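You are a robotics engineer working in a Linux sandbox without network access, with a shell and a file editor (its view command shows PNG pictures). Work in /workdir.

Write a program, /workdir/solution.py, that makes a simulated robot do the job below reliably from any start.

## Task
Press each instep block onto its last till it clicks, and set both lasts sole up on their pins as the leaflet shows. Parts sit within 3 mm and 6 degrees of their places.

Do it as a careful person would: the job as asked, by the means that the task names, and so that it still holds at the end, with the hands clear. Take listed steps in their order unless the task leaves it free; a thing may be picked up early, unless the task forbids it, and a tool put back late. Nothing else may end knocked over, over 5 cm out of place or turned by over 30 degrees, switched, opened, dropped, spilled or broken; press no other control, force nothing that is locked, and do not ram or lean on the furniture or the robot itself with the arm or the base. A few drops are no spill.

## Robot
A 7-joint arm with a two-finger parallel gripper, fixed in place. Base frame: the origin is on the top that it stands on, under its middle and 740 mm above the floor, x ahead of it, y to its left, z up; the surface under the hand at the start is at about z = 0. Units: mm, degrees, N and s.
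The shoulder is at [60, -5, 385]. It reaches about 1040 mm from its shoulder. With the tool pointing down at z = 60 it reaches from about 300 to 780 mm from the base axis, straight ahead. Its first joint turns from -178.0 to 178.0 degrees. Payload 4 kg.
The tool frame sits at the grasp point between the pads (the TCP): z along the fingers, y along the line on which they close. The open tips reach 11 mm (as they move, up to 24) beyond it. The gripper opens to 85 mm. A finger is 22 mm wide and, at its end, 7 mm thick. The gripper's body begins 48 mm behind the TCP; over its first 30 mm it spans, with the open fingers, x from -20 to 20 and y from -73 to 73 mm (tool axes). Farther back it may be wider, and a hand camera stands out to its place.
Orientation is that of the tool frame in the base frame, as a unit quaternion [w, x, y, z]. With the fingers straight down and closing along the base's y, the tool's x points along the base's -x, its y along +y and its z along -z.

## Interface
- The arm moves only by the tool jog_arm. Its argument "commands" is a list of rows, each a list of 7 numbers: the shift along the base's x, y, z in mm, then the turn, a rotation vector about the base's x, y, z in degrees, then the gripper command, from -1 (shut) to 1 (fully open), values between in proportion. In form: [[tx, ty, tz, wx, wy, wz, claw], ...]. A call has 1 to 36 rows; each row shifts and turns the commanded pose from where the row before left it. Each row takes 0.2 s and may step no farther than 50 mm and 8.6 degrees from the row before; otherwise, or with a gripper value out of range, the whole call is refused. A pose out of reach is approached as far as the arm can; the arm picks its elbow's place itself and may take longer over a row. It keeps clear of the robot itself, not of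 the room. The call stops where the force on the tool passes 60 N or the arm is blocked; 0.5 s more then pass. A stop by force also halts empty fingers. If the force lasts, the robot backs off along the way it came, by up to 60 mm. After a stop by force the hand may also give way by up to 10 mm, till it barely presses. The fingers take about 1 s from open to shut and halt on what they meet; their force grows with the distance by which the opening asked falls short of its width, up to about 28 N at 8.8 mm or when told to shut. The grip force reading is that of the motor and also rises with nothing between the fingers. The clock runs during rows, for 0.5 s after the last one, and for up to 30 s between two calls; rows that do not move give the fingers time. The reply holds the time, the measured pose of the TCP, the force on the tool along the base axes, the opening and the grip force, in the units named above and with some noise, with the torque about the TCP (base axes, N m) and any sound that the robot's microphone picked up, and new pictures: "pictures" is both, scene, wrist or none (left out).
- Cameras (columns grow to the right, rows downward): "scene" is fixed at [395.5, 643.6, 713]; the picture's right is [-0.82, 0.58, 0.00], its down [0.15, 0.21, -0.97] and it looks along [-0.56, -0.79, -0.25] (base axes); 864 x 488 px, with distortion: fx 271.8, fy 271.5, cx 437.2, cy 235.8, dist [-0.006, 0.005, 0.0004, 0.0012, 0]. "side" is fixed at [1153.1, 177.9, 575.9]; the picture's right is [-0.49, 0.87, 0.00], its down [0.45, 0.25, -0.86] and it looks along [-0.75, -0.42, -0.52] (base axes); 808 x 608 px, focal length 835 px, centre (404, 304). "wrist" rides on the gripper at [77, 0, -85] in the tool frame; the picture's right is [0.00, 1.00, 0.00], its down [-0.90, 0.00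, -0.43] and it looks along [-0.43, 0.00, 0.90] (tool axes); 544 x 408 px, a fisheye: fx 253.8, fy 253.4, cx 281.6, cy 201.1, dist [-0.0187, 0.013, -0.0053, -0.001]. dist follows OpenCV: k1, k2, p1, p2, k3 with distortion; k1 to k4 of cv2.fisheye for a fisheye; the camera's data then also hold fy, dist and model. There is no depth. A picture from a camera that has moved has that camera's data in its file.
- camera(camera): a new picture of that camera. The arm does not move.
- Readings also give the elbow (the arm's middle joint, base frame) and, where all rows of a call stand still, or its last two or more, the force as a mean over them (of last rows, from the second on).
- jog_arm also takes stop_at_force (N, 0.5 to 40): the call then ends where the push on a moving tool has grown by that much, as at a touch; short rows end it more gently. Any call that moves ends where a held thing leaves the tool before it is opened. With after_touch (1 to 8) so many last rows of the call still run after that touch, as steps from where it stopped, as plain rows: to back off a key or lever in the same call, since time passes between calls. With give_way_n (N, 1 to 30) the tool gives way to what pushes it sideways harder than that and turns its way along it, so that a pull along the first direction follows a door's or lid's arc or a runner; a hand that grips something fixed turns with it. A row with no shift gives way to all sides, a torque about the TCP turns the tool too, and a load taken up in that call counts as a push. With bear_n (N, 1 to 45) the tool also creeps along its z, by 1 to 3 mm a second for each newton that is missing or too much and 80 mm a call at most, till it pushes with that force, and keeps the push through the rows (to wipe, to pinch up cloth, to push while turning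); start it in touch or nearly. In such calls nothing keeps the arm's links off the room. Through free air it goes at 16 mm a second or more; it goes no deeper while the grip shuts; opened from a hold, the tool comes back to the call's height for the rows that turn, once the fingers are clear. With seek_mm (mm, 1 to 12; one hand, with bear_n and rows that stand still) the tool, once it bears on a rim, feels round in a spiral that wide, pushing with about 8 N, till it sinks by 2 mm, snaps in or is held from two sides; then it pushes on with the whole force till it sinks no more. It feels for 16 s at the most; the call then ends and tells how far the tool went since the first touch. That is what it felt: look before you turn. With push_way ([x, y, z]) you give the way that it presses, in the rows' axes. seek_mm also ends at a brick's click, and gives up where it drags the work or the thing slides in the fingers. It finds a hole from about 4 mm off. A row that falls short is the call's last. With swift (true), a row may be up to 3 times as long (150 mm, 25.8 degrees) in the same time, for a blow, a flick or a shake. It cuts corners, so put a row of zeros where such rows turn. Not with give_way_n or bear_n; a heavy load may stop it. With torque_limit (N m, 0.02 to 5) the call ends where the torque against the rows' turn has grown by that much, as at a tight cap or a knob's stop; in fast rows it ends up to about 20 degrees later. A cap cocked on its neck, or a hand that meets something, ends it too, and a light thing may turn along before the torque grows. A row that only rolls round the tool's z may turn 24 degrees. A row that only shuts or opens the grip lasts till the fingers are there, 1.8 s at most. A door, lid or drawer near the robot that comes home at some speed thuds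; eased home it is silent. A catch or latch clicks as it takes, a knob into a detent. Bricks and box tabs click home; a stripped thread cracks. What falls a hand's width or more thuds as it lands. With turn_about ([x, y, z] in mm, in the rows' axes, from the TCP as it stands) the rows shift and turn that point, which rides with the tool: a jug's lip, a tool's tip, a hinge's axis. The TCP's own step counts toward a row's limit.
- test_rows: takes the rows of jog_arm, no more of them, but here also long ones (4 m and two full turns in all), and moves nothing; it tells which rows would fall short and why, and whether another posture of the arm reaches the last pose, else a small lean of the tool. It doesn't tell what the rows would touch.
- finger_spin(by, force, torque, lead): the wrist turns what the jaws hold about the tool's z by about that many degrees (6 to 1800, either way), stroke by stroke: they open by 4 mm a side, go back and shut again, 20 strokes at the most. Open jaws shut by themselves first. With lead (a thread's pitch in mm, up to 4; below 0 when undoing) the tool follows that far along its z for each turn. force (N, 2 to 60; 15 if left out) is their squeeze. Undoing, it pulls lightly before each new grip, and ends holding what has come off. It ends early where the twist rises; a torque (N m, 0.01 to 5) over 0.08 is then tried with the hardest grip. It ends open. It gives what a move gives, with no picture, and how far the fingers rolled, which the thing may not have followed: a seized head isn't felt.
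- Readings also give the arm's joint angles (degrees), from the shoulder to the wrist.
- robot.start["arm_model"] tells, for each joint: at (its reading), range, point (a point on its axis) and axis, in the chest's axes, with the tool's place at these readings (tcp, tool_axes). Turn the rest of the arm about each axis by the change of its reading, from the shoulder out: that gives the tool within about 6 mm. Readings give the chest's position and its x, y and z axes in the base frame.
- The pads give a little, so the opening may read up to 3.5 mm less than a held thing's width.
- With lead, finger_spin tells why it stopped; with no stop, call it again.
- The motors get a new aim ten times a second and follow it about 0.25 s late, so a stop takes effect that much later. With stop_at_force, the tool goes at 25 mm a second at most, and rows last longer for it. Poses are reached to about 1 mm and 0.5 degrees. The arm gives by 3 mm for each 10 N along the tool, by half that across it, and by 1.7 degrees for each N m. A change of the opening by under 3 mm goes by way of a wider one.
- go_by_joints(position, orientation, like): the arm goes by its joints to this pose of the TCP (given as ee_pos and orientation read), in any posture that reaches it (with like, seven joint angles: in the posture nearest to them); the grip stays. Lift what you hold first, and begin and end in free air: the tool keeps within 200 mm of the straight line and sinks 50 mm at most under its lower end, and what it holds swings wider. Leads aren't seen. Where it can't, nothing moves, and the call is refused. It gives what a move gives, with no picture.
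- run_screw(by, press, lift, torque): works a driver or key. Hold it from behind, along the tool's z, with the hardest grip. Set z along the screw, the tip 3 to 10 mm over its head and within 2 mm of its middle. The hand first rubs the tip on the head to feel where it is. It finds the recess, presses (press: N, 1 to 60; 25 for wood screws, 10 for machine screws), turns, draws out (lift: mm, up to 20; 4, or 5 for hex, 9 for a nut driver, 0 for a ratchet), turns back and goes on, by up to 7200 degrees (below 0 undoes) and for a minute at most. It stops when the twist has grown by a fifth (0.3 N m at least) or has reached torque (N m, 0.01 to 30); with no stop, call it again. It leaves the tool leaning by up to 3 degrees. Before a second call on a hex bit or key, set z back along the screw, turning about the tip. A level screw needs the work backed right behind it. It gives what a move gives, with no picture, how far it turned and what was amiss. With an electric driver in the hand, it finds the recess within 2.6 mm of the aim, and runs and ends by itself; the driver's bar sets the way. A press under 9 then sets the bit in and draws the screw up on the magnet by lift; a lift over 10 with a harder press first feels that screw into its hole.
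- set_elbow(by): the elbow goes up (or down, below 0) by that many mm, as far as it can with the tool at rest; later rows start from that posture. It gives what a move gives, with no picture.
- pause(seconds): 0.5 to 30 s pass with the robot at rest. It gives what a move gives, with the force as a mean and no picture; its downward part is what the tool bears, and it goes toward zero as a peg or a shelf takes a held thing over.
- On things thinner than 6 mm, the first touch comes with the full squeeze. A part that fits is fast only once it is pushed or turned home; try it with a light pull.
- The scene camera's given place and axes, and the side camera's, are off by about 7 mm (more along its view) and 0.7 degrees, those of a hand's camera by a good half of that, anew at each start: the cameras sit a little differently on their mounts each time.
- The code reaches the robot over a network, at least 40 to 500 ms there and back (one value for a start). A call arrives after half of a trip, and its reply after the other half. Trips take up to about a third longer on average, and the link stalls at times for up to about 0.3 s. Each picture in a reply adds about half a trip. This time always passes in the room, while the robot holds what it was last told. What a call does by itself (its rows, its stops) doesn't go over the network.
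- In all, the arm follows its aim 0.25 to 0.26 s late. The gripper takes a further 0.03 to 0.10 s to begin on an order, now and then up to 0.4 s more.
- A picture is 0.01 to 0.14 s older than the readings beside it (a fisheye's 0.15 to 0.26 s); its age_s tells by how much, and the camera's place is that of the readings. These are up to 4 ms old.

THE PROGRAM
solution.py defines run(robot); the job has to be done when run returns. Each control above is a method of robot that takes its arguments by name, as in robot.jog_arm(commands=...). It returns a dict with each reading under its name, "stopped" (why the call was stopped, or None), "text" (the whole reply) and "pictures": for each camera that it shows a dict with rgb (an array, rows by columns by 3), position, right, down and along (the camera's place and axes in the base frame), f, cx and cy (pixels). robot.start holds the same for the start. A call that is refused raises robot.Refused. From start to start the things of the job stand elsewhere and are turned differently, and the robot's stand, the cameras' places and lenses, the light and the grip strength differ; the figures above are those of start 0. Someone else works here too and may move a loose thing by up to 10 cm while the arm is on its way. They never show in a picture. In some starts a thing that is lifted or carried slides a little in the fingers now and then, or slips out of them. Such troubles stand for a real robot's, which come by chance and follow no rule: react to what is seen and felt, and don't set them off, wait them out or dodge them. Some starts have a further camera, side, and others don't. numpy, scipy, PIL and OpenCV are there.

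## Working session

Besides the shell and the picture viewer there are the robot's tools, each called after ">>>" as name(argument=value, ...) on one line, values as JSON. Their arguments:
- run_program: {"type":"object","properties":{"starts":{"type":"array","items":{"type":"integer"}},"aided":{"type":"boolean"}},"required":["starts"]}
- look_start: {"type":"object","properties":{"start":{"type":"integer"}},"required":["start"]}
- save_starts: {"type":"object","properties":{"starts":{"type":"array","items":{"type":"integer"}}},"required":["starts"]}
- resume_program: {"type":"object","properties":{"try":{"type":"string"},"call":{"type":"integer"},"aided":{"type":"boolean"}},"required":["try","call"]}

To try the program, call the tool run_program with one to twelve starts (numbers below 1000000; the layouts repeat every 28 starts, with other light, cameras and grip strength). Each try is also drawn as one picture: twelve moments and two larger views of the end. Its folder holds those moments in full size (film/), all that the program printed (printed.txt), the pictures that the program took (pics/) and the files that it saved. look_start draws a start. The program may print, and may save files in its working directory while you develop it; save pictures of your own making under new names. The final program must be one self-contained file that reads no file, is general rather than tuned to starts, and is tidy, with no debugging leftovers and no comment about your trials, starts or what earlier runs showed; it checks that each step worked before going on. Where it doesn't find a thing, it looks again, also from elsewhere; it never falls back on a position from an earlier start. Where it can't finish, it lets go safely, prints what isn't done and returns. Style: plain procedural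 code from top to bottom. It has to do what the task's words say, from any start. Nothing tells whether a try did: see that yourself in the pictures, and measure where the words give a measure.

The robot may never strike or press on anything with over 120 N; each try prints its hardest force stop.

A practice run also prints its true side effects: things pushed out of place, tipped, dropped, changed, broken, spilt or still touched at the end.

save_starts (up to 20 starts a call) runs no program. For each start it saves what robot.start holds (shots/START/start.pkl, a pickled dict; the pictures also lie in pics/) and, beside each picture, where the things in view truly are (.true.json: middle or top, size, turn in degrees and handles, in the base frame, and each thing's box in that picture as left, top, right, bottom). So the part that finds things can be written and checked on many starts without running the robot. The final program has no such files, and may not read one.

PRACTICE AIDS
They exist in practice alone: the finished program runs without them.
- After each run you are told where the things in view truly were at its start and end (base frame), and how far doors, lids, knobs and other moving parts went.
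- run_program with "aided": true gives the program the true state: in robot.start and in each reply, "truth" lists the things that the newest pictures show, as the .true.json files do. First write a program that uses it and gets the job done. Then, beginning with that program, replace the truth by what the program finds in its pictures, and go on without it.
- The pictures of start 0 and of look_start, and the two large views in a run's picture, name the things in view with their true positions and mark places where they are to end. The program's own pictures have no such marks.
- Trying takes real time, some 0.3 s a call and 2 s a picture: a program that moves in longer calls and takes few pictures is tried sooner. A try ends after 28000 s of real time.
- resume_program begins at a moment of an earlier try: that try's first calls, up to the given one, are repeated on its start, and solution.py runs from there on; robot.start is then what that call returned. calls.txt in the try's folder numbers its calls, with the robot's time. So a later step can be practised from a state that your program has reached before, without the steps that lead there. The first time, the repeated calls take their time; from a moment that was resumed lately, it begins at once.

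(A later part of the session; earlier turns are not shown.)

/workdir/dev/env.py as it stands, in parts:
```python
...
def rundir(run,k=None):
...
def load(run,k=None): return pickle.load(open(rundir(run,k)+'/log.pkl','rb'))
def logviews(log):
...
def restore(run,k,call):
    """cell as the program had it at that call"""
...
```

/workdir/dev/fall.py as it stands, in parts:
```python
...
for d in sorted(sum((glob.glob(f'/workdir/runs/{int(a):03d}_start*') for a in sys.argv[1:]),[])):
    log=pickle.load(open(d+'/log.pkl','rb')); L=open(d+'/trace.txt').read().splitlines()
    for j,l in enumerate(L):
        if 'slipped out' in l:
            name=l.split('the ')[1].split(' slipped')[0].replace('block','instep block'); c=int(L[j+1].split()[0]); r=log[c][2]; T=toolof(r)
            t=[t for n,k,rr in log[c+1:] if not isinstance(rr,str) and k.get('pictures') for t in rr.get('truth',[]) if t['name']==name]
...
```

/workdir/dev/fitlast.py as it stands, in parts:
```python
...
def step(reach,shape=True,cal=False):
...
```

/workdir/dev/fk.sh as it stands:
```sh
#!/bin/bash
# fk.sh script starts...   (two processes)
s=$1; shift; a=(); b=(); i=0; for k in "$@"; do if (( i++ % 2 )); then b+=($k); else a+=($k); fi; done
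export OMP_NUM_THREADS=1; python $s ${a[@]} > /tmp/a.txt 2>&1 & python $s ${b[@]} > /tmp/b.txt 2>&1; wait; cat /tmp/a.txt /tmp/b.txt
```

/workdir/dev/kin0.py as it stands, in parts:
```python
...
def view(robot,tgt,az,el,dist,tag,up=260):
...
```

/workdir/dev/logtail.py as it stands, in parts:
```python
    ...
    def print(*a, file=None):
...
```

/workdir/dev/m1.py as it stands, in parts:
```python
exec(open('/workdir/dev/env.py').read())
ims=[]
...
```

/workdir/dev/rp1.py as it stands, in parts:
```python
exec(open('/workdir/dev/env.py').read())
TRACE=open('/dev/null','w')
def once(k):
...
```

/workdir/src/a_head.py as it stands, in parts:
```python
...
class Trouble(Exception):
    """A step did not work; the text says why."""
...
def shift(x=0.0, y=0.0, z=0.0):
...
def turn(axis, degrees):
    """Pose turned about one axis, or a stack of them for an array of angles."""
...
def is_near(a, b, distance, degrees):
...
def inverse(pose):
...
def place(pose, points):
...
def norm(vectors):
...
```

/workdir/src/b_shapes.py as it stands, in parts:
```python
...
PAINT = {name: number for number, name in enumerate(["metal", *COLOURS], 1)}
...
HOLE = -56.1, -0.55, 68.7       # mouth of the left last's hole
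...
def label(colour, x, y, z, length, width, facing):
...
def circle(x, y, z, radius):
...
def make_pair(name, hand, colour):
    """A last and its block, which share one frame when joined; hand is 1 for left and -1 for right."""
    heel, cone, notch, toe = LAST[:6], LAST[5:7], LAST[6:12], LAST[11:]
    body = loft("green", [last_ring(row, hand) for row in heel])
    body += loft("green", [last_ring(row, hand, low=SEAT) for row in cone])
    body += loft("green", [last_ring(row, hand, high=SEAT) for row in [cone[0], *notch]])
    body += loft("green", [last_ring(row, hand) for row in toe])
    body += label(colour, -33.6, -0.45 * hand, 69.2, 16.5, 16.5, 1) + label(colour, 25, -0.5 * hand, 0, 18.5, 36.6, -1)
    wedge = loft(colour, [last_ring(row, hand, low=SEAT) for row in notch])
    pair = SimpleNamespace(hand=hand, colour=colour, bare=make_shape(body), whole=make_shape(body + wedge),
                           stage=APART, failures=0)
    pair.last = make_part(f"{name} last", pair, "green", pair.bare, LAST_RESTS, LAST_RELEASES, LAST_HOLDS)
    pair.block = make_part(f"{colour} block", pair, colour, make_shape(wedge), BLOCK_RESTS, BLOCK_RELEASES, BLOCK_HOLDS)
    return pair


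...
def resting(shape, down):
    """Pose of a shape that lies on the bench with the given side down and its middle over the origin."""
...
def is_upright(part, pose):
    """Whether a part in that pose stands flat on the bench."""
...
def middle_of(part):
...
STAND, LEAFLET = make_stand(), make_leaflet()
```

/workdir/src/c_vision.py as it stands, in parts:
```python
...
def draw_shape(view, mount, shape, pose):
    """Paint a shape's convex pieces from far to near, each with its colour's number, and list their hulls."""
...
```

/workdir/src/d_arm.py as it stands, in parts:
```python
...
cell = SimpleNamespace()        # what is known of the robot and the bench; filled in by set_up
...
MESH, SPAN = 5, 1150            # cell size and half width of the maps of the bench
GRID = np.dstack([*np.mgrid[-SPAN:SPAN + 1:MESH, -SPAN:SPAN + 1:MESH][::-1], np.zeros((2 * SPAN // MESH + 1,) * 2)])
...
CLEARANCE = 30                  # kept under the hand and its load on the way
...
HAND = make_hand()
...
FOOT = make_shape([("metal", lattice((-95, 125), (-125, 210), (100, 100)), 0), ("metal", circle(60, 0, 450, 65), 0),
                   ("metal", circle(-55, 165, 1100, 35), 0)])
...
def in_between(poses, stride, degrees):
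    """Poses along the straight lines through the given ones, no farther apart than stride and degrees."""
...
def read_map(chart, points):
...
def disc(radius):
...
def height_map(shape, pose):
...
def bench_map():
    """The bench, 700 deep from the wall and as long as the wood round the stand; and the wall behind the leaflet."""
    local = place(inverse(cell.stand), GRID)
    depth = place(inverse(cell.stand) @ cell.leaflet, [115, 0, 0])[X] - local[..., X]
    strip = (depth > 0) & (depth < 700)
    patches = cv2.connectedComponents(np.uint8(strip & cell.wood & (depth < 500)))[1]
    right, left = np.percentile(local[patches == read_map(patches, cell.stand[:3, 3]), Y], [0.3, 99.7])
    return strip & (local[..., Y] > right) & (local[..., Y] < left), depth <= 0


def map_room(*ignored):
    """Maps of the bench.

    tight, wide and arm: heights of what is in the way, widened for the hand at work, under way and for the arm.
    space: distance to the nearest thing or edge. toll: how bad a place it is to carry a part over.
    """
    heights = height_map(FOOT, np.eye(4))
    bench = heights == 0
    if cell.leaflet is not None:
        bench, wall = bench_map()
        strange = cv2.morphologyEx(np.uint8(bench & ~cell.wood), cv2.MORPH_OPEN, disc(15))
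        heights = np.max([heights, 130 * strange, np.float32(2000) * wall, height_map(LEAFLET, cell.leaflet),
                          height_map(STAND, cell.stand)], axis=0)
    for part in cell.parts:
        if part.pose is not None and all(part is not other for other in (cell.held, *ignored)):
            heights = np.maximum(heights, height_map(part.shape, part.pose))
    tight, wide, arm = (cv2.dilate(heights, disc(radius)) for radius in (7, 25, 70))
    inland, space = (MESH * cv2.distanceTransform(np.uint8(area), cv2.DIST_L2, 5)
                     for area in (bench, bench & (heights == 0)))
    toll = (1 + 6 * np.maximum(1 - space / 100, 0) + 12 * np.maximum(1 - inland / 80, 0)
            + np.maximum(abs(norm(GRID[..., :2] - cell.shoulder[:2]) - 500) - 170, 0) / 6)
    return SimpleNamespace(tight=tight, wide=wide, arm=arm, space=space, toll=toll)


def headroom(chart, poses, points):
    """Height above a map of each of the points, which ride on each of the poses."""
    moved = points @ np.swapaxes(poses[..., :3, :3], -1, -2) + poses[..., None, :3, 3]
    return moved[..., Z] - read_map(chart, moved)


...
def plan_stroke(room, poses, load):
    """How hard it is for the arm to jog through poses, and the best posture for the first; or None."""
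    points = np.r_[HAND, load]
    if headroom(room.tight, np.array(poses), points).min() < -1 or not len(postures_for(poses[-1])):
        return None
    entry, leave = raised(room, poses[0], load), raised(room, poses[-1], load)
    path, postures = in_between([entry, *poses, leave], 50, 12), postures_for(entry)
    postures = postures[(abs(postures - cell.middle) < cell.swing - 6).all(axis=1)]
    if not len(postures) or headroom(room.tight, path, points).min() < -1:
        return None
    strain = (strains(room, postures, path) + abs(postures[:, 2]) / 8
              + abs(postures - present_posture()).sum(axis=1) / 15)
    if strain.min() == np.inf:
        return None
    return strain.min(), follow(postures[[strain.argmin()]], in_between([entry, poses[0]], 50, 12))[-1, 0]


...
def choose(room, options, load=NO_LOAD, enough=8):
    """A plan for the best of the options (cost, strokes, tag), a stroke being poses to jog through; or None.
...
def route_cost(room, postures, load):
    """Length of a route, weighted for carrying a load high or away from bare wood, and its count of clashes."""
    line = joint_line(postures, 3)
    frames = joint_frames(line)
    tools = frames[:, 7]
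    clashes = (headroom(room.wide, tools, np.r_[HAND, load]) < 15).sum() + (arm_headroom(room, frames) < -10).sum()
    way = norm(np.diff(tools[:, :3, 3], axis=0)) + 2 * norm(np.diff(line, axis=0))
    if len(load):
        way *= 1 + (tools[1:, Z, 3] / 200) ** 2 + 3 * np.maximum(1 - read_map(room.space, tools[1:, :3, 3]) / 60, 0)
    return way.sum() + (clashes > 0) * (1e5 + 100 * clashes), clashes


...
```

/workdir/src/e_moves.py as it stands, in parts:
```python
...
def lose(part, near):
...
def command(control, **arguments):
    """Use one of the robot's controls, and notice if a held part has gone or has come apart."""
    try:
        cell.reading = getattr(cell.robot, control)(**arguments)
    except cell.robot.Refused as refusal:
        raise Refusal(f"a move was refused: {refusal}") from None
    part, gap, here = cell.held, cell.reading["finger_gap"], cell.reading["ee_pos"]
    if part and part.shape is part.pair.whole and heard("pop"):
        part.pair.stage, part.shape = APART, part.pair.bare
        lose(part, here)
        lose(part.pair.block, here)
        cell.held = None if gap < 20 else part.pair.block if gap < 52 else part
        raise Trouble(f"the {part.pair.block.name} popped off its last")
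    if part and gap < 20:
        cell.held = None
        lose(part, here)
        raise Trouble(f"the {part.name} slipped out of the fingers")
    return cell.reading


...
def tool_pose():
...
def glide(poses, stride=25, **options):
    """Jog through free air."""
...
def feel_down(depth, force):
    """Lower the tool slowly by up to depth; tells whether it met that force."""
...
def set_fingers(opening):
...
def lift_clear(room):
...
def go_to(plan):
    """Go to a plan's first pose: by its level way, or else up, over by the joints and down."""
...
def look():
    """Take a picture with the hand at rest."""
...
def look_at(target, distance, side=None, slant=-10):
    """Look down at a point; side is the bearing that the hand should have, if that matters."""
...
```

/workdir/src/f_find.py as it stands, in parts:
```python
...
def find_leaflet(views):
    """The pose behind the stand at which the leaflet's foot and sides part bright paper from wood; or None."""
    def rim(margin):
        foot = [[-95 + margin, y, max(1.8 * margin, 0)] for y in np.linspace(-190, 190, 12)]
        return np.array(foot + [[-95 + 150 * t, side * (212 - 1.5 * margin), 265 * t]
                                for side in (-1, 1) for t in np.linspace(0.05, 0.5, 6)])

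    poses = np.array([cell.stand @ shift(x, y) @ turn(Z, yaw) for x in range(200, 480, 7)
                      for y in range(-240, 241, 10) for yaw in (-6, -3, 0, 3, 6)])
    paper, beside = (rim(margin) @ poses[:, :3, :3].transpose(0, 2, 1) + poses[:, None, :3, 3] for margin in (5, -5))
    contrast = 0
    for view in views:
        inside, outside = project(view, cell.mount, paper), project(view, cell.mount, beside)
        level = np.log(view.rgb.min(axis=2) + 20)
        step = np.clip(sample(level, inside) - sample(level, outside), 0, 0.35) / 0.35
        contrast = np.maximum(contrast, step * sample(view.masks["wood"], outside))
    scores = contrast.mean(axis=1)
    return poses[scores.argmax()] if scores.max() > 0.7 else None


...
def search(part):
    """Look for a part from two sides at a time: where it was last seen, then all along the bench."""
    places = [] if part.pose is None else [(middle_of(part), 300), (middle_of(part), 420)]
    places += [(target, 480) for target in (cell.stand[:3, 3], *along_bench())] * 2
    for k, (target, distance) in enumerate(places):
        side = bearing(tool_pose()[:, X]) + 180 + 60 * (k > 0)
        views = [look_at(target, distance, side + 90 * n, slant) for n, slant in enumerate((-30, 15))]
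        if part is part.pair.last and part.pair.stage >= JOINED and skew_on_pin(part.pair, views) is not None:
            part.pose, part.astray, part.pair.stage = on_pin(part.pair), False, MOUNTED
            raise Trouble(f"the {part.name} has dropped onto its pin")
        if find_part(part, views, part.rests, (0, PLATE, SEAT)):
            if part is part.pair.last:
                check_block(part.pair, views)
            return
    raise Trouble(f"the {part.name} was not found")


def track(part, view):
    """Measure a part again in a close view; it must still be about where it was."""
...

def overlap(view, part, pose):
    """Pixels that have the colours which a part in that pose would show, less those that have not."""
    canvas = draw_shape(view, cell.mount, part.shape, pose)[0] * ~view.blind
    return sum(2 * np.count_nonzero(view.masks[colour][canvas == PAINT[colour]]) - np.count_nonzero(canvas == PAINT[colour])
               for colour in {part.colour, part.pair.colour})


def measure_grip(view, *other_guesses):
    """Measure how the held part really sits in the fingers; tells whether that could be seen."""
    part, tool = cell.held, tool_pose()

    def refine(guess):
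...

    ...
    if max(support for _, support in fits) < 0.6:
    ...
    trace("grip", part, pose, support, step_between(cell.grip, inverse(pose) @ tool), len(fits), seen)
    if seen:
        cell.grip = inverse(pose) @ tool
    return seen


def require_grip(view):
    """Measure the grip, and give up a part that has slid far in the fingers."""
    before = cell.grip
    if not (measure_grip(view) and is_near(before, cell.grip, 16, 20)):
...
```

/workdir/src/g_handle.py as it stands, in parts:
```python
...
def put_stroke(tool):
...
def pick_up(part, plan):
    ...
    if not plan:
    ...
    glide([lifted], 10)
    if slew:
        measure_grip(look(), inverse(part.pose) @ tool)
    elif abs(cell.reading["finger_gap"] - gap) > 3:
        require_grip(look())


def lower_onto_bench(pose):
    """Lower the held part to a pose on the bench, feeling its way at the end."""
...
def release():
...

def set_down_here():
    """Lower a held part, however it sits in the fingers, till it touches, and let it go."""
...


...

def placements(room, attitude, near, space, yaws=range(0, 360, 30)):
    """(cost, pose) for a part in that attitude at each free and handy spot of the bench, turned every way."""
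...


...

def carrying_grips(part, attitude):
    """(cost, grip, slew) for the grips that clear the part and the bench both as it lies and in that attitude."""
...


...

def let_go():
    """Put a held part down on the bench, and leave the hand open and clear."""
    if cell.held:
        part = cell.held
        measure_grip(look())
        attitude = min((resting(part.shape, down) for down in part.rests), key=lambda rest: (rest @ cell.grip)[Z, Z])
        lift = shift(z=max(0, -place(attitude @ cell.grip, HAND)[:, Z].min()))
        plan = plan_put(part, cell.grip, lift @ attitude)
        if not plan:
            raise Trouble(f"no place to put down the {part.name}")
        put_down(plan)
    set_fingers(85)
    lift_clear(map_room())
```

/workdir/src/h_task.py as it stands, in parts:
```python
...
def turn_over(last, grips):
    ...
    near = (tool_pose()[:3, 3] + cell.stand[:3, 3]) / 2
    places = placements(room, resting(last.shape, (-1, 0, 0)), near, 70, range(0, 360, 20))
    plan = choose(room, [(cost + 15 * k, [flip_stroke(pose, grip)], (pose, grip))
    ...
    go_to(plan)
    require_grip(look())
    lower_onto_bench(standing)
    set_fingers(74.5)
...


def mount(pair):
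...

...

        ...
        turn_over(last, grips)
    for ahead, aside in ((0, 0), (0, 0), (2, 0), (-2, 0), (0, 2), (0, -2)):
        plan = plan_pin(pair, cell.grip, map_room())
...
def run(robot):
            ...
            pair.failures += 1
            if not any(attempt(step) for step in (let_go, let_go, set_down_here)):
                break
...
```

```bash
cd /workdir; cp -r src dev/src_030; python - <<'E'
import glob
def sub(old,new):
    hit=[p for p in glob.glob('src/*.py') if old in open(p).read()]; assert len(hit)==1,(old,hit)
    s=open(hit[0]).read(); assert s.count(old)==1,(old,s.count(old)); open(hit[0],'w').write(s.replace(old,new))
def cut(a,b,new):
    hit=[p for p in glob.glob('src/*.py') if a in open(p).read()]; assert len(hit)==1,(a,hit)
    s=open(hit[0]).read(); i=s.index(a); j=s.index(b,i+1) if b else len(s); open(hit[0],'w').write(s[:i]+new+s[j:])
open('dev/ed.py','w').write('''import glob
def sub(old,new):
    hit=[p for p in glob.glob('/workdir/src/*.py') if old in open(p).read()]; assert len(hit)==1,(old,hit)
    s=open(hit[0]).read(); assert s.count(old)==1,(old,s.count(old)); open(hit[0],'w').write(s.replace(old,new))
def cut(a,b,new):
    hit=[p for p in glob.glob('/workdir/src/*.py') if a in open(p).read()]; assert len(hit)==1,(a,hit)
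    s=open(hit[0]).read(); i=s.index(a); j=s.index(b,i+1) if b else len(s); open(hit[0],'w').write(s[:i]+new+s[j:])
''')
# bench and maps
sub('"""The bench, 700 deep from','"""The bench, 790 deep from')
sub('(depth > 0) & (depth < 700)','(depth > 0) & (depth < 790)')
cut('def map_room','def headroom','''def distance_inside(area):
    return MESH * cv2.distanceTransform(np.uint8(area), cv2.DIST_L2, 5)


def map_room(*ignored):
    """Maps of the bench.

    tight, wide and arm: heights of what is in the way, widened for the hand at work, under way and for the arm.
    space: distance to the nearest thing or edge. toll: how bad a place it is for a part to fall.
    """
    heights = height_map(FOOT, np.eye(4))
    safe = heights == 0
    if cell.leaflet is not None:
        bench, wall = bench_map()
        strange = cv2.morphologyEx(np.uint8(bench & ~cell.wood), cv2.MORPH_OPEN, disc(15))
        heights = np.max([heights, 130 * strange, np.float32(2000) * wall, height_map(LEAFLET, cell.leaflet)], axis=0)
        safe = bench & (heights == 0)
        heights = np.maximum(heights, height_map(STAND, cell.stand))
    for part in cell.parts:
        if part.pose is not None and all(part is not other for other in (cell.held, *ignored)):
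            heights = np.maximum(heights, height_map(part.shape, part.pose))
    tight, wide, arm = (cv2.dilate(heights, disc(radius)) for radius in (7, 25, 70))
    space = distance_inside(safe & (heights == 0))
    toll = (1 + 6 * np.maximum(1 - space / 100, 0) + 20 * np.maximum(1 - distance_inside(safe) / 200, 0) ** 2
            + np.maximum(abs(norm(GRID[..., :2] - cell.shoulder[:2]) - 500) - 170, 0) / 6)
    return SimpleNamespace(tight=tight, wide=wide, arm=arm, space=space, toll=toll)


def carried(poses, points):
    """Where points are that ride on each of the poses."""
    return points @ np.swapaxes(poses[..., :3, :3], -1, -2) + poses[..., None, :3, 3]


''')
sub('''    moved = points @ np.swapaxes(poses[..., :3, :3], -1, -2) + poses[..., None, :3, 3]
''','''    moved = carried(poses, points)
''')
sub('''(rim(margin) @ poses[:, :3, :3].transpose(0, 2, 1) + poses[:, None, :3, 3] for margin in (5, -5))''','''carried(poses, rim(5)), carried(poses, rim(-5))''')
sub('''    if not len(postures) or headroom(room.tight, path, points).min() < -1:
        return None
''','''    if not len(postures) or headroom(room.tight, path, points).min() < -1:
        return None
    if headroom(room.wide, np.array([entry, leave]), points).min() < CLEARANCE - 1:
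        return None
''')
sub('''3 * np.maximum(1 - read_map(room.space, tools[1:, :3, 3]) / 60, 0)''','''read_map(room.toll, tools[1:, :3, 3]) / 3''')
# placements
cut('def placements','def carrying_grips','''def placements(room, shape, attitude, near, yaws=range(0, 360, 30)):
    """(cost, pose) for a shape in that attitude at the free and handy spots of the bench, the best first."""
    spots = GRID[::8, ::8].reshape(-1, 3)
    reach = norm(spots[:, :2] - cell.shoulder[:2])
    keep = (read_map(room.space, spots) > 45) & (reach > 280) & (reach < 700)
    costs = abs(reach - 480) / 12 + 6 * read_map(room.toll, spots) + norm((spots - near)[:, :2]) / 12
    poses = np.array([shift(*spot) @ turn(Z, yaws) @ attitude for spot in spots[keep]]).reshape(-1, 4, 4)
    free = read_map(room.space, carried(poses, shape.points[::3])).min(axis=1)
    costs = np.repeat(costs[keep], len(yaws)) + np.maximum(70 - free, 0) / 2
    return [(costs[k], poses[k]) for k in np.argsort(costs) if free[k] > 20]


def plan_put(part, grip, attitude, ways_for=lambda pose: []):
    """A plan to put down a part held in that grip where the work on it can go on; or None."""
    room = map_room(part)
    near = tool_pose()[:3, 3] if cell.held else middle_of(part)
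    return choose(room, [(cost, [put_stroke(pose @ grip), *strokes], pose)
                         for cost, pose in placements(room, part.shape, attitude, near)[:1200]
                         for strokes in ways_for(pose) or [[]]], enough=12)


''')
sub('placements(room, resting(last.shape, (-1, 0, 0)), near, 70, range(0, 360, 20))','placements(room, last.shape, resting(last.shape, (-1, 0, 0)), near, range(0, 360, 20))')
# in-hand measure
sub('''label(colour, 25, -0.5 * hand, 0, 18.5, 36.6, -1)
''','''label(colour, 25, -0.5 * hand, 0, 18.5, 36.6, -1)
    body.append(("metal", circle(HOLE[X], HOLE[Y] * hand, HOLE[Z], 8.3), 1))
''')
cut('def overlap','def measure_grip','''def overlap(view, part, pose):
    """Pixels that have the colours which a part in that pose would show, less those that lack its main colour."""
    canvas = draw_shape(view, cell.mount, part.shape, pose)[0] * ~view.blind
    main, second = (view.masks[colour][canvas == PAINT[colour]] for colour in (part.colour, part.pair.colour))
    return float(2 * main.sum() - len(main) + second.sum())


''')
sub('''    if seen:
        cell.grip = inverse(pose) @ tool
    return seen
''','''    cell.grip, part.astray = inverse(pose) @ tool if seen else cell.grip, not seen
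    return seen
''')
cut('def require_grip',None,'''def grip_has_held(view, *other_guesses):
    """Measure the grip; tells whether the part sits about as it did."""
    before = cell.grip
    if not measure_grip(view, *other_guesses):
        raise Trouble(f"the {cell.held.name} cannot be made out in the fingers")
    return is_near(before, cell.grip, 16, 20)


''')
sub('''    if slew:
        measure_grip(look(), inverse(part.pose) @ tool)
    elif abs(cell.reading["finger_gap"] - gap) > 3:
        require_grip(look())
''','''    if slew:
        grip_has_held(look(), inverse(part.pose) @ tool)
    elif abs(cell.reading["finger_gap"] - gap) > 3 and not grip_has_held(look()):
        raise Trouble(f"the {part.name} slid in the fingers")
''')
sub('''        require_grip(view)
        track(last, view)
''','''        if not grip_has_held(view):
            continue
        track(last, view)
''')
sub('''    require_grip(look())
    lower_onto_bench(standing)''','''    if not grip_has_held(look()):
        raise Trouble(f"the {last.name} slid in the fingers")
    lower_onto_bench(standing)''')
sub('''        require_grip(look())
        home =''','''        if not grip_has_held(look()):
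            continue
        home =''')
sub('((0, 0), (0, 0), (2, 0), (-2, 0), (0, 2), (0, -2))','((0, 0), (0, 0), (0, 0), (2, 0), (-2, 0), (0, 2), (0, -2))')
sub('None if gap < 20 else','None if gap < 33 else'); sub('if part and gap < 20:','if part and gap < 33:')
# setting down
cut('def set_down_here','def placements','''def set_down_anyhow():
    """Lower a held part, however it sits in the fingers, onto the nearest bare wood and let it go."""
    if cell.held:
        room, here = map_room(), tool_pose()
        spot = GRID.reshape(-1, 3)[(norm(GRID - here[:3, 3] * [1, 1, 0]) + 60 * np.maximum(room.toll, 5)).argmin()]
        way = in_between([here, shift(*(spot - here[:3, 3])[:2]) @ here], 20, 1)
        lift = 12 + read_map(room.wide, way[:, :3, 3]).max().clip(0, 150)
        glide([shift(z=lift) @ way[0], shift(z=lift) @ way[-1]], 15)
        feel_down(tool_pose()[Z, 3], 4)
        lose(cell.held, spot)
        cell.held = None
    release()


def put_down(plan):
    part, pose = cell.held, plan.tag
    go_to(plan)
    if not measure_grip(look()):
        set_down_anyhow()
        return
    lower_onto_bench(pose)
    release()
    part.astray = not is_upright(part, pose)


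''')
cut('def let_go',None,'''def let_go():
    """Put a held part down on the bench, and leave the hand open and clear."""
    part = cell.held
    if part and not part.astray and measure_grip(look()):
        attitude = min((resting(part.shape, down) for down in part.rests), key=lambda rest: (rest @ cell.grip)[Z, Z])
        lift = shift(z=max(0, -place(attitude @ cell.grip, HAND)[:, Z].min()))
        plan = plan_put(part, cell.grip, lift @ attitude)
        if plan:
            put_down(plan)
    if cell.held:
        set_down_anyhow()
    set_fingers(85)
    lift_clear(map_room())


''')
sub('(let_go, let_go, set_down_here)','(let_go, set_down_anyhow, let_go, set_down_anyhow)')
sub('''        views = [look_at(target, distance, side + 90 * n, slant) for n, slant in enumerate((-30, 15))]
''','''        try:
            views = [look_at(target, distance, side + 90 * n, slant) for n, slant in enumerate((-30, 15))]
        except Trouble:
            continue
''')
E
cat > dev/h3.py <<'E'
exec(open('/workdir/dev/env.py').read())
TRACE=open('/dev/null','w'); OUT=[]
def trace(tag,*a):
    if tag=='grip': OUT.append(a)
for a in sys.argv[1:]:
    run_,k=map(int,a.split(':')); log=load(run_,k); V={v.call:v for v in logviews(log)}
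    calls=sorted({int(l.split()[0]) for l in open(rundir(run_,k)+'/trace.txt') if ' grip ' in l})
    n=0;S=[]
    for c in calls:
        restore(run_,k,c); part=cell.held; seen=measure_grip(V[c]); _,pose,sup,step,nf,_=OUT[-1]
        t=[t for t in cell.reading['truth'] if t['name']==part.name.replace('block','instep block')]
        mid=[5.7,1.1*part.pair.hand,52.6] if 'block' in part.name else [0,0,34.3]; e=norm(place(pose,mid)-t[0]['centre']) if t else -1
        if e>3 or not seen or sup<0.45: print(a,c,part.name,'%.2f err %.1f'%(sup,e),seen,step.round(),flush=True)
    print(a,len(calls),'done')
E
time dev/fk.sh dev/h3.py 30:7 30:8 30:9 30:10 30:14 30:11 30:12 30:13;  OMP_NUM_THREADS=1 python dev/m1.py 30 7 8 9 11 13 14
```

```text
30:7 119 blue block 0.69 err 21.7 True [-16.  -2.   4.   0. -43.   2.]
30:7 11 done
30:9 10 done
30:14 102 blue block 0.36 err 34.5 False [ -1.  -0.  -8. -29.  -3.  -6.]
30:14 241 yellow block 0.49 err 5.0 False [ -3.   1.  43.  -4. -37.  -3.]
30:14 243 yellow block 0.85 err 7.4 True [  2.   1.  38.   0. -13.  -2.]
30:14 245 yellow block 0.71 err 9.0 True [ -7.  -0.  -2.  -0. -12.   1.]
30:14 247 yellow block 0.59 err 16.0 True [-14.   1.  -1.  -1. -20.  -0.]
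30:14 354 right last 0.13 err 28.5 False [ 22.   2. -40.   1. -12.   2.]
30:14 355 right last 0.14 err 28.9 False [ 22.   1. -39.   1. -13.   3.]
30:14 490 blue block 0.77 err 11.0 True [-16.  -0.  29.  -1. -12.  -1.]
30:14 492 blue block 0.71 err 18.9 True [-12.  -1.  -8.  -1. -18.   2.]
30:14 494 blue block 0.74 err 22.9 True [-6.  1.  0. -0. -5. -2.]
30:14 496 blue block 0.68 err 48.7 False [-25.   8.  37.   4.  -2.  -4.]
30:14 21 done
30:12 101 left last 0.53 err 3.0 True [-1.  1. -1. -0.  3. -0.]
30:12 7 done
30:8 184 right last 0.44 err 1.4 True [-0. -1.  1.  0.  1. -0.]
30:8 268 left last 0.53 err 54.5 True [-0. -0. -0. -0.  0. -0.]
30:8 270 left last 0.29 err 42.7 False [16. -3.  5.  3. 21. -2.]
30:8 272 left last 0.47 err 33.7 True [15. -2. -6.  0. 17. -2.]
30:8 274 left last 0.54 err 38.9 True [ 1.  0. -0.  0.  1.  0.]
30:8 28 done
30:10 15 done
30:11 8 done
30:13 223 right last 0.44 err 1.9 True [ 0.  1.  2. -1.  1. -3.]
30:13 8 done
real	1m1.163s
user	1m42.190s
sys	0m8.703s
```

View /workdir/v/a.png

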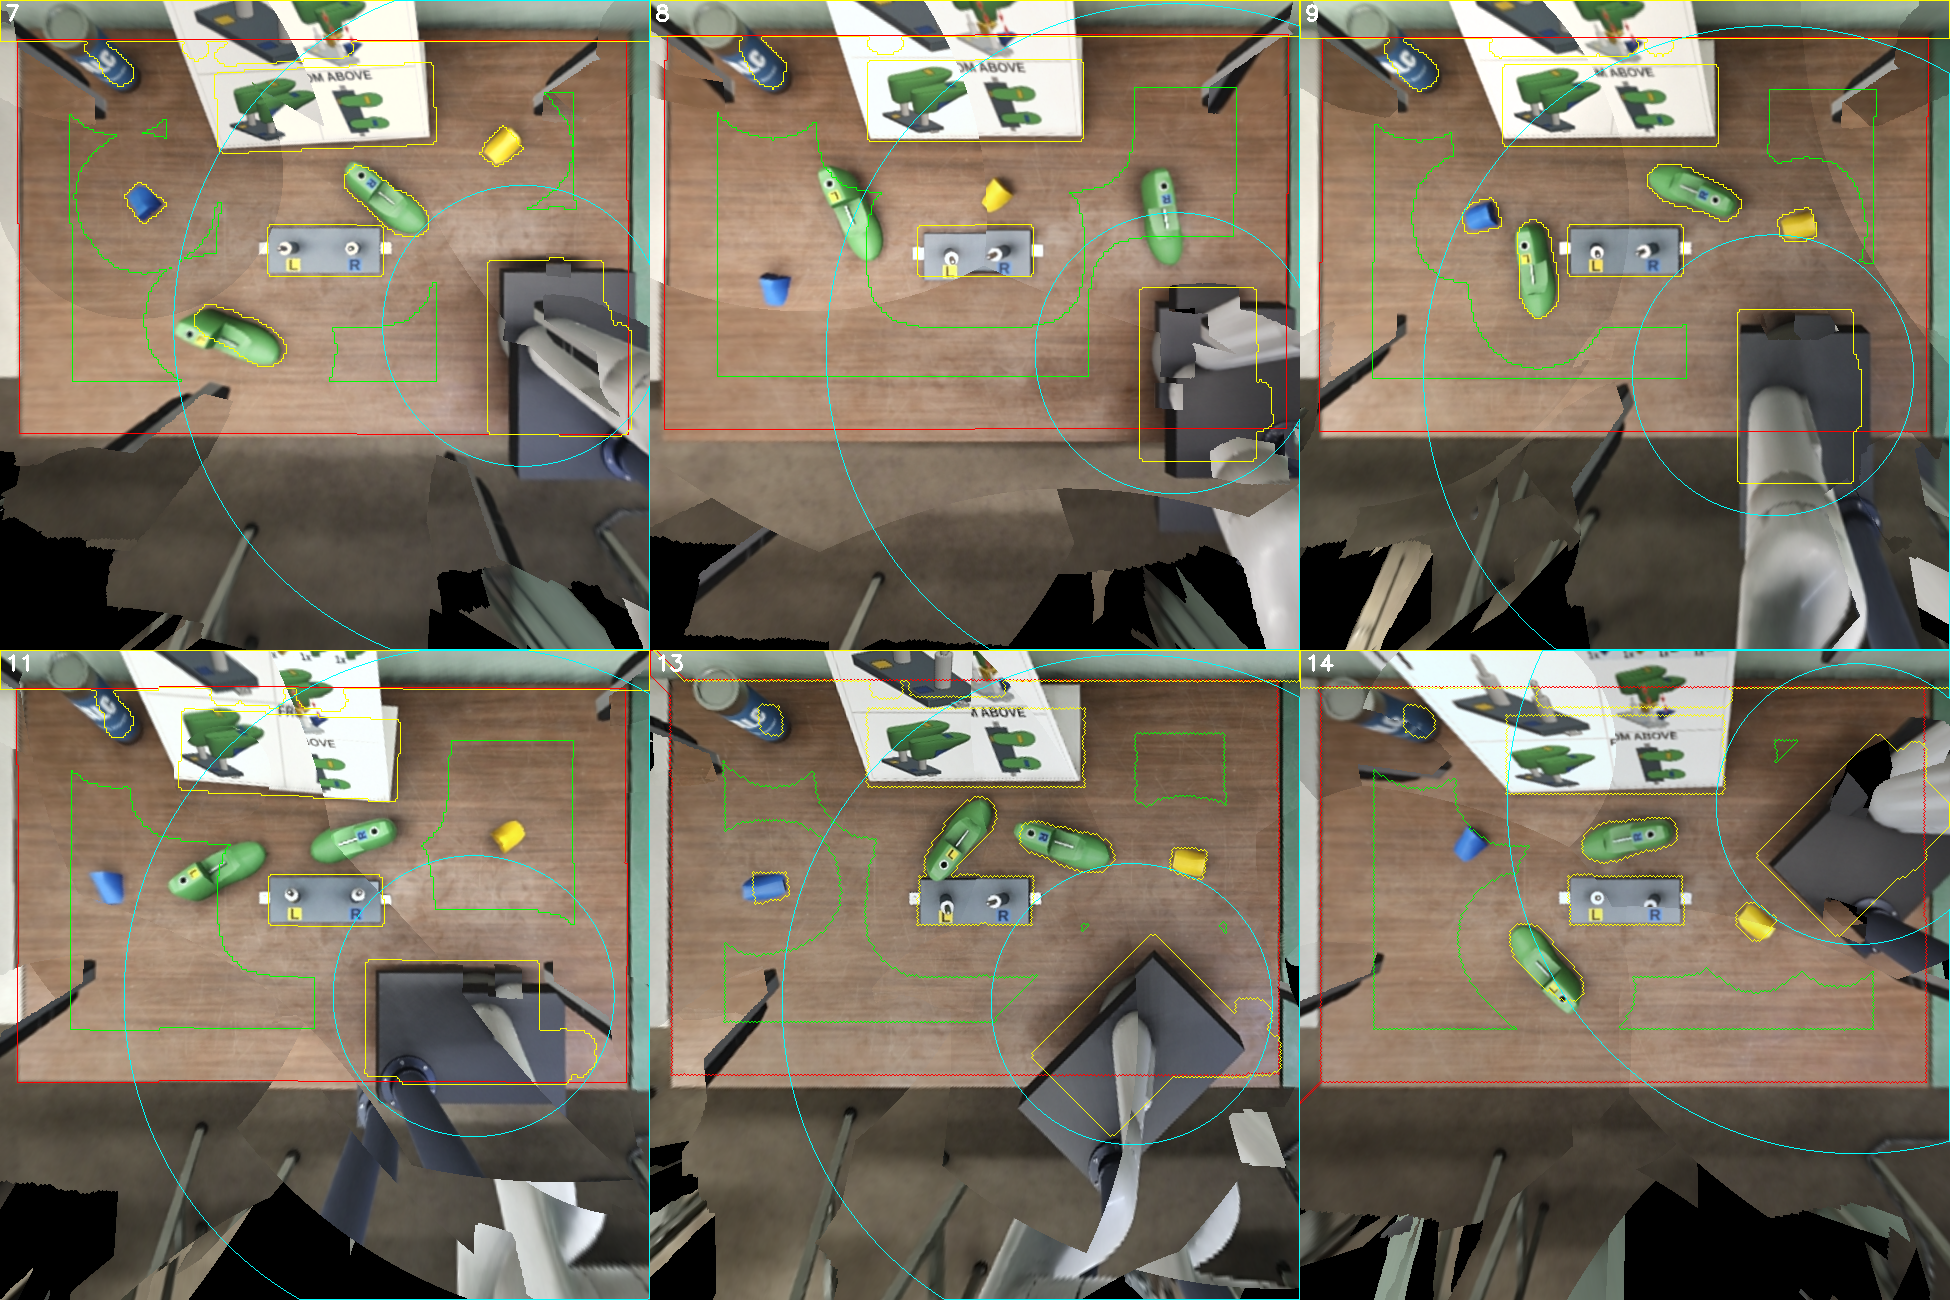

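```bash
cd /workdir; ls; wc -l src/*.py; cat dev/mk.sh; ls dev
```

```text
__pycache__
dev
pics
runs
shots
solution.py
src
start0
v
   79 src/a_head.py
  137 src/b_shapes.py
  263 src/c_vision.py
  306 src/d_arm.py
  144 src/e_moves.py
  235 src/f_find.py
  194 src/g_handle.py
  243 src/h_task.py
 1601 total
#!/bin/sh
# sh dev/mk.sh [final]
cd /workdir; cat src/[a-z]_*.py > solution.py; [ "$1" = final ] || cat dev/logtail.py >> solution.py; python -m py_compile solution.py && wc -l solution.py
c004.npy
c_vision_blend.py
cal1.py
cal2.py
calls.py
cam.py
cell0.pkl
cell1.pkl
cell10.pkl
cell11.pkl
cell12.pkl
cell13.pkl
cell14.pkl
cell15.pkl
cell16.pkl
cell17.pkl
cell18.pkl
cell19.pkl
cell2.pkl
cell20.pkl
cell21.pkl
cell22.pkl
cell23.pkl
cell24.pkl
cell25.pkl
cell26.pkl
cell27.pkl
cell3.pkl
cell4.pkl
cell5.pkl
cell6.pkl
cell7.pkl
cell8.pkl
cell9.pkl
col.py
e1.py
e10.py
e11.py
e12.py
e2.py
e3.py
e4.py
e5.py
e6.py
e7.py
e8.py
e9.py
ed.py
env.py
fake.py
fall.py
fitlast.py
fitleaf.py
fitstand.py
fk.sh
h1.py
h2.py
h3.py
hand1.pkl
hand2.pkl
hand3.pkl
hand4.pkl
hole.py
kin0.py
lastfit.pkl
lay.py
lib0.py
logtail.py
m1.py
mk.sh
moved.py
n1.py
near.py
out.sh
pinv.py
pv.py
res.sh
restail.py
rp1.py
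shapefn.py
sheet.py
shp.py
slips.py
src_029
src_030
stable.py
t.py
t1.py
t2.py
t3.py
t4.py
t5.py
t6.py
tr.sh
```

```bash
cd /workdir; cat src/a_head.py src/b_shapes.py
```

```text
"""Press each instep block onto its last and set both lasts sole up on their pins.

Units are mm, degrees and N. A pose is a 4 x 4 matrix in the base frame.
"""
from itertools import combinations, product, takewhile
from types import SimpleNamespace

import cv2
import numpy as np
from scipy.spatial.transform import Rotation

X, Y, Z = 0, 1, 2


class Trouble(Exception):
    """A step did not work; the text says why."""


class Refusal(Trouble):
    """The robot refused a move, and nothing moved."""


# ---------------------------------------------------------------- poses

def shift(x=0.0, y=0.0, z=0.0):
    pose = np.eye(4)
    pose[:3, 3] = x, y, z
    return pose


def turn(axis, degrees):
    """Pose turned about one axis, or a stack of them for an array of angles."""
    angle = np.radians(np.asarray(degrees, float))
    pose = np.tile(np.eye(4), angle.shape + (1, 1))
    j, k = (axis + 1) % 3, (axis + 2) % 3
    pose[..., j, j] = pose[..., k, k] = np.cos(angle)
    pose[..., k, j] = np.sin(angle)
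    pose[..., j, k] = -np.sin(angle)
    return pose


def nudge(step):
    """Pose from a shift and a rotation vector."""
    pose = shift(*step[:3])
    pose[:3, :3] = cv2.Rodrigues(np.radians(np.asarray(step[3:6], float)))[0]
    return pose


def step_between(a, b):
    """Shift and rotation vector, along the base axes, that lead from pose a to pose b."""
    spin = Rotation.from_matrix(b[:3, :3] @ np.swapaxes(a[..., :3, :3], -1, -2)).as_rotvec(degrees=True)
    return np.concatenate([b[:3, 3] - a[..., :3, 3], spin], axis=-1)


def is_near(a, b, distance, degrees):
    step = step_between(a, b)
    return norm(step[:3]) < distance and norm(step[3:]) < degrees


def inverse(pose):
    return np.linalg.inv(pose)


def place(pose, points):
    return np.asarray(points, float) @ pose[:3, :3].T + pose[:3, 3]


def norm(vectors):
    return np.linalg.norm(vectors, axis=-1)


def bearing(vector):
    return np.degrees(np.arctan2(vector[1], vector[0]))


def wrap(degrees):
    return (degrees + 180) % 360 - 180


# ---------------------------------------------------------------- the things

APART, JOINED, MOUNTED, PRESSED, DONE = range(5)    # how far a last and its block have come

# Hue, its half range, least and most saturation, least brightness.
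COLOURS = {"green": (113, 28, 0.17, 1, 14), "yellow": (53, 15, 0.4, 1, 45), "blue": (216, 18, 0.4, 1, 22),
           "slate": (212, 35, 0.08, 0.4, 25), "grey": (0, 181, -1, 0.1, 40), "wood": (24, 12, 0.19, 0.56, 40)}
PAINT = {name: number for number, name in enumerate(["metal", *COLOURS], 1)}
WOOD_TINT = np.array([1.21, 1, 0.84])

# The left last, x to its toe and z up from its sole. Rows: x, bottom, top, middle y, half width, flat top's share.
LAST = np.array([
    [-89.7, 3.2, 62.2, -0.7, 8.9, 0.42], [-86, 1.9, 66.9, -0.6, 16.0, 0.44], [-80, 0.3, 68.7, -0.4, 21.7, 0.47],
    [-70, 0, 68.7, -0.3, 25.6, 0.50], [-56, 0, 68.7, -0.1, 27.4, 0.51], [-38, 0, 68.7, 0.3, 27.8, 0.50],
    [-23, 0, 68.7, 0.9, 28.1, 0.42], [-15, 0, 66.7, 1.3, 28.5, 0.36], [-4, 0, 60.7, 1.5, 29.5, 0.29],
    [9, 0, 54.8, 1.2, 31.6, 0.24], [22, 0.2, 48.4, 0.6, 33.6, 0.22], [34.5, 0.2, 42.1, -0.2, 34.0, 0.21],
    [49, 0.6, 34.8, -1.0, 32.9, 0.21], [60, 1.7, 31.5, -1.6, 30.3, 0.21], [70, 3.0, 28.1, -2.0, 26.6, 0.21],
    [79, 5.1, 24.5, -2.5, 21.3, 0.22], [87, 7.3, 19.9, -3.2, 12.9, 0.23], [90.2, 8.1, 15.9, -3.5, 5.0, 0.23]])
# Cross-section: share of the height, share of the width there, and what the flat top adds to it.
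PROFILE = np.array([[0, 0.07, 0.2, 0.36, 0.53, 0.7, 0.86, 1],
                    [0.92, 1, 1, 0.96, 0.85, 0.66, 0.39, 0],
                    [-0.07, -0.07, 0, 0, 0.11, 0.3, 0.61, 1]])
SEAT = 36.8                     # height of the block's seat
HOLE = -56.1, -0.55, 68.7       # mouth of the left last's hole
# Directions, in a part's own axes, that can point down while it rests; upright comes first.
LAST_RESTS = [(0, 0, -1), (0, 0.97, 0.23), (0, -0.97, 0.23), (0.39, 0, 0.92)]
BLOCK_RESTS = [(0, 0, -1), (-1, 0, 0), (0.14, 0.88, 0.45), (0.14, -0.88, 0.45), (0.44, 0, 0.9)]
# Directions that may point down as a part is let go, so that it settles upright or at least nearer to it.
LAST_RELEASES = [(0, 0.52, -0.85), (0, -0.52, -0.85), (0.33, 0.52, 0.79), (0.33, -0.52, 0.79)]
BLOCK_RELEASES = [(-0.6, 0, -0.8), (0.82, 0, -0.57), (0, 0.7, -0.7), (0, -0.7, -0.7)]
# Where a part can be held, the better place first; the fingers close along y.
LAST_HOLDS = [shift(-20, 0, 25), shift(-35, 0, 34.5) @ turn(X, 90)]
BLOCK_HOLDS = [shift(-3, 0, SEAT + 7), shift(5.7, 0, SEAT + 5) @ turn(Z, 90)]

# The stand has x the way the toes are to point and y towards its left pin.
PLATE = 12.0                    # the height of its plate
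PIN = 5.0, 60.0                 # the left pin
COLLAR, COLLAR_TOP, PIN_TOP = 12.0, 55.5, 82.0      # the radius and height of a pin's collar, and its own height
SAG = 4                         # the play of the pin lets the toe of a last hang down


def make_shape(pieces):
    """A shape from convex pieces: (colour, vertices, 0), or for a label 1 or -1 as it faces up or down."""
    points = np.concatenate([vertices for _, vertices, _ in pieces]).astype(float)
    ends = np.cumsum([len(vertices) for _, vertices, _ in pieces])
    return SimpleNamespace(points=points, middle=(points.min(axis=0) + points.max(axis=0)) / 2,
                           pieces=[(colour, np.arange(end - len(vertices), end))
                                   for (colour, vertices, _), end in zip(pieces, ends)],
                           middles=np.array([vertices.mean(axis=0) for _, vertices, _ in pieces]),
                           facing=np.array([facing for _, _, facing in pieces]))


def loft(colour, rings):
    return [(colour, np.r_[a, b], 0) for a, b in zip(rings, rings[1:])]


def label(colour, x, y, z, length, width, facing):
    corners = [[x + i * length / 2, y + j * width / 2, z] for i in (-1, 1) for j in (-1, 1)]
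    return [(colour, np.array(corners), facing)]


def circle(x, y, z, radius):
    return place(shift(x, y, z), turn(Z, np.arange(0, 360, 30))[:, :3, 0] * radius)


def last_ring(row, hand, low=-np.inf, high=np.inf):
    """Cross-section of a last at one row of its table, cut off below low and above high."""
    x, bottom, top, middle, width, flat = row
    z = np.clip(bottom + PROFILE[0] * (top - bottom), low, high)
    half = width * np.interp((z - bottom) / (top - bottom), PROFILE[0], PROFILE[1] + flat * PROFILE[2])
    return np.c_[np.full(2 * len(z), x), hand * np.r_[middle + half, middle - half], np.r_[z, z]]


def make_pair(name, hand, colour):
    """A last and its block, which share one frame when joined; hand is 1 for left and -1 for right."""
    heel, cone, notch, toe = LAST[:6], LAST[5:7], LAST[6:12], LAST[11:]
    body = loft("green", [last_ring(row, hand) for row in heel])
    body += loft("green", [last_ring(row, hand, low=SEAT) for row in cone])
    body += loft("green", [last_ring(row, hand, high=SEAT) for row in [cone[0], *notch]])
    body += loft("green", [last_ring(row, hand) for row in toe])
    body += label(colour, -33.6, -0.45 * hand, 69.2, 16.5, 16.5, 1) + label(colour, 25, -0.5 * hand, 0, 18.5, 36.6, -1)
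    body.append(("metal", circle(HOLE[X], HOLE[Y] * hand, HOLE[Z], 8.3), 1))
    wedge = loft(colour, [last_ring(row, hand, low=SEAT) for row in notch])
    pair = SimpleNamespace(hand=hand, colour=colour, bare=make_shape(body), whole=make_shape(body + wedge),
                           stage=APART, failures=0)
    pair.last = make_part(f"{name} last", pair, "green", pair.bare, LAST_RESTS, LAST_RELEASES, LAST_HOLDS)
    pair.block = make_part(f"{colour} block", pair, colour, make_shape(wedge), BLOCK_RESTS, BLOCK_RELEASES, BLOCK_HOLDS)
    return pair


def make_part(name, pair, colour, shape, rests, releases, holds):
    """A loose part; astray means that its pose is only a hint of where to look for it."""
    return SimpleNamespace(name=name, pair=pair, colour=colour, shape=shape, rests=rests, releases=releases,
                           holds=holds, pose=None, astray=True)


def make_stand():
    pieces = loft("slate", [np.array([[x, y, z] for x in (-44.3, 44.3) for z in (0, PLATE)])
                            for y in np.linspace(-109.5, 109.5, 10)])
    for colour, y in (("yellow", PIN[1]), ("blue", -PIN[1])):
        pieces += label(colour, -28, y, PLATE + 0.2, 24.8, 26.4, 1)
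        pieces += loft("metal", [circle(PIN[0], y, z, COLLAR) for z in (20, COLLAR_TOP)])
        pieces += loft("metal", [circle(PIN[0], y, z, 5) for z in (COLLAR_TOP, PIN_TOP)])
    return make_shape(pieces)


def make_leaflet():
    """The leaflet's board, which leans back along x."""
    edges = np.linspace(-212, 212, 5)
    return make_shape([piece for pair in zip(edges, edges[1:]) for piece in loft(
        "grey", [np.array([[-95 + 150 * t, y, 265 * t] for y in pair]) for t in np.linspace(0, 1, 9)])])


def resting(shape, down):
    """Pose of a shape that lies on the bench with the given side down and its middle over the origin."""
    pose = np.eye(4)
    pose[:3, :3] = Rotation.align_vectors([[0, 0, -1]], [down])[0].as_matrix()
    x, y, _ = place(pose, shape.middle)
    return shift(-x, -y, -place(pose, shape.points)[:, Z].min()) @ pose


def nearest_rest(part, pose):
    return max(part.rests, key=lambda down: -pose[Z, :3] @ down)


def is_upright(part, pose):
    """Whether a part in that pose stands flat on the bench."""
    return pose[Z, Z] > 0.9995 and abs(place(pose, part.shape.points)[:, Z].min()) < 1


def middle_of(part):
    return place(part.pose, part.shape.middle)


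STAND, LEAFLET = make_stand(), make_leaflet()
```

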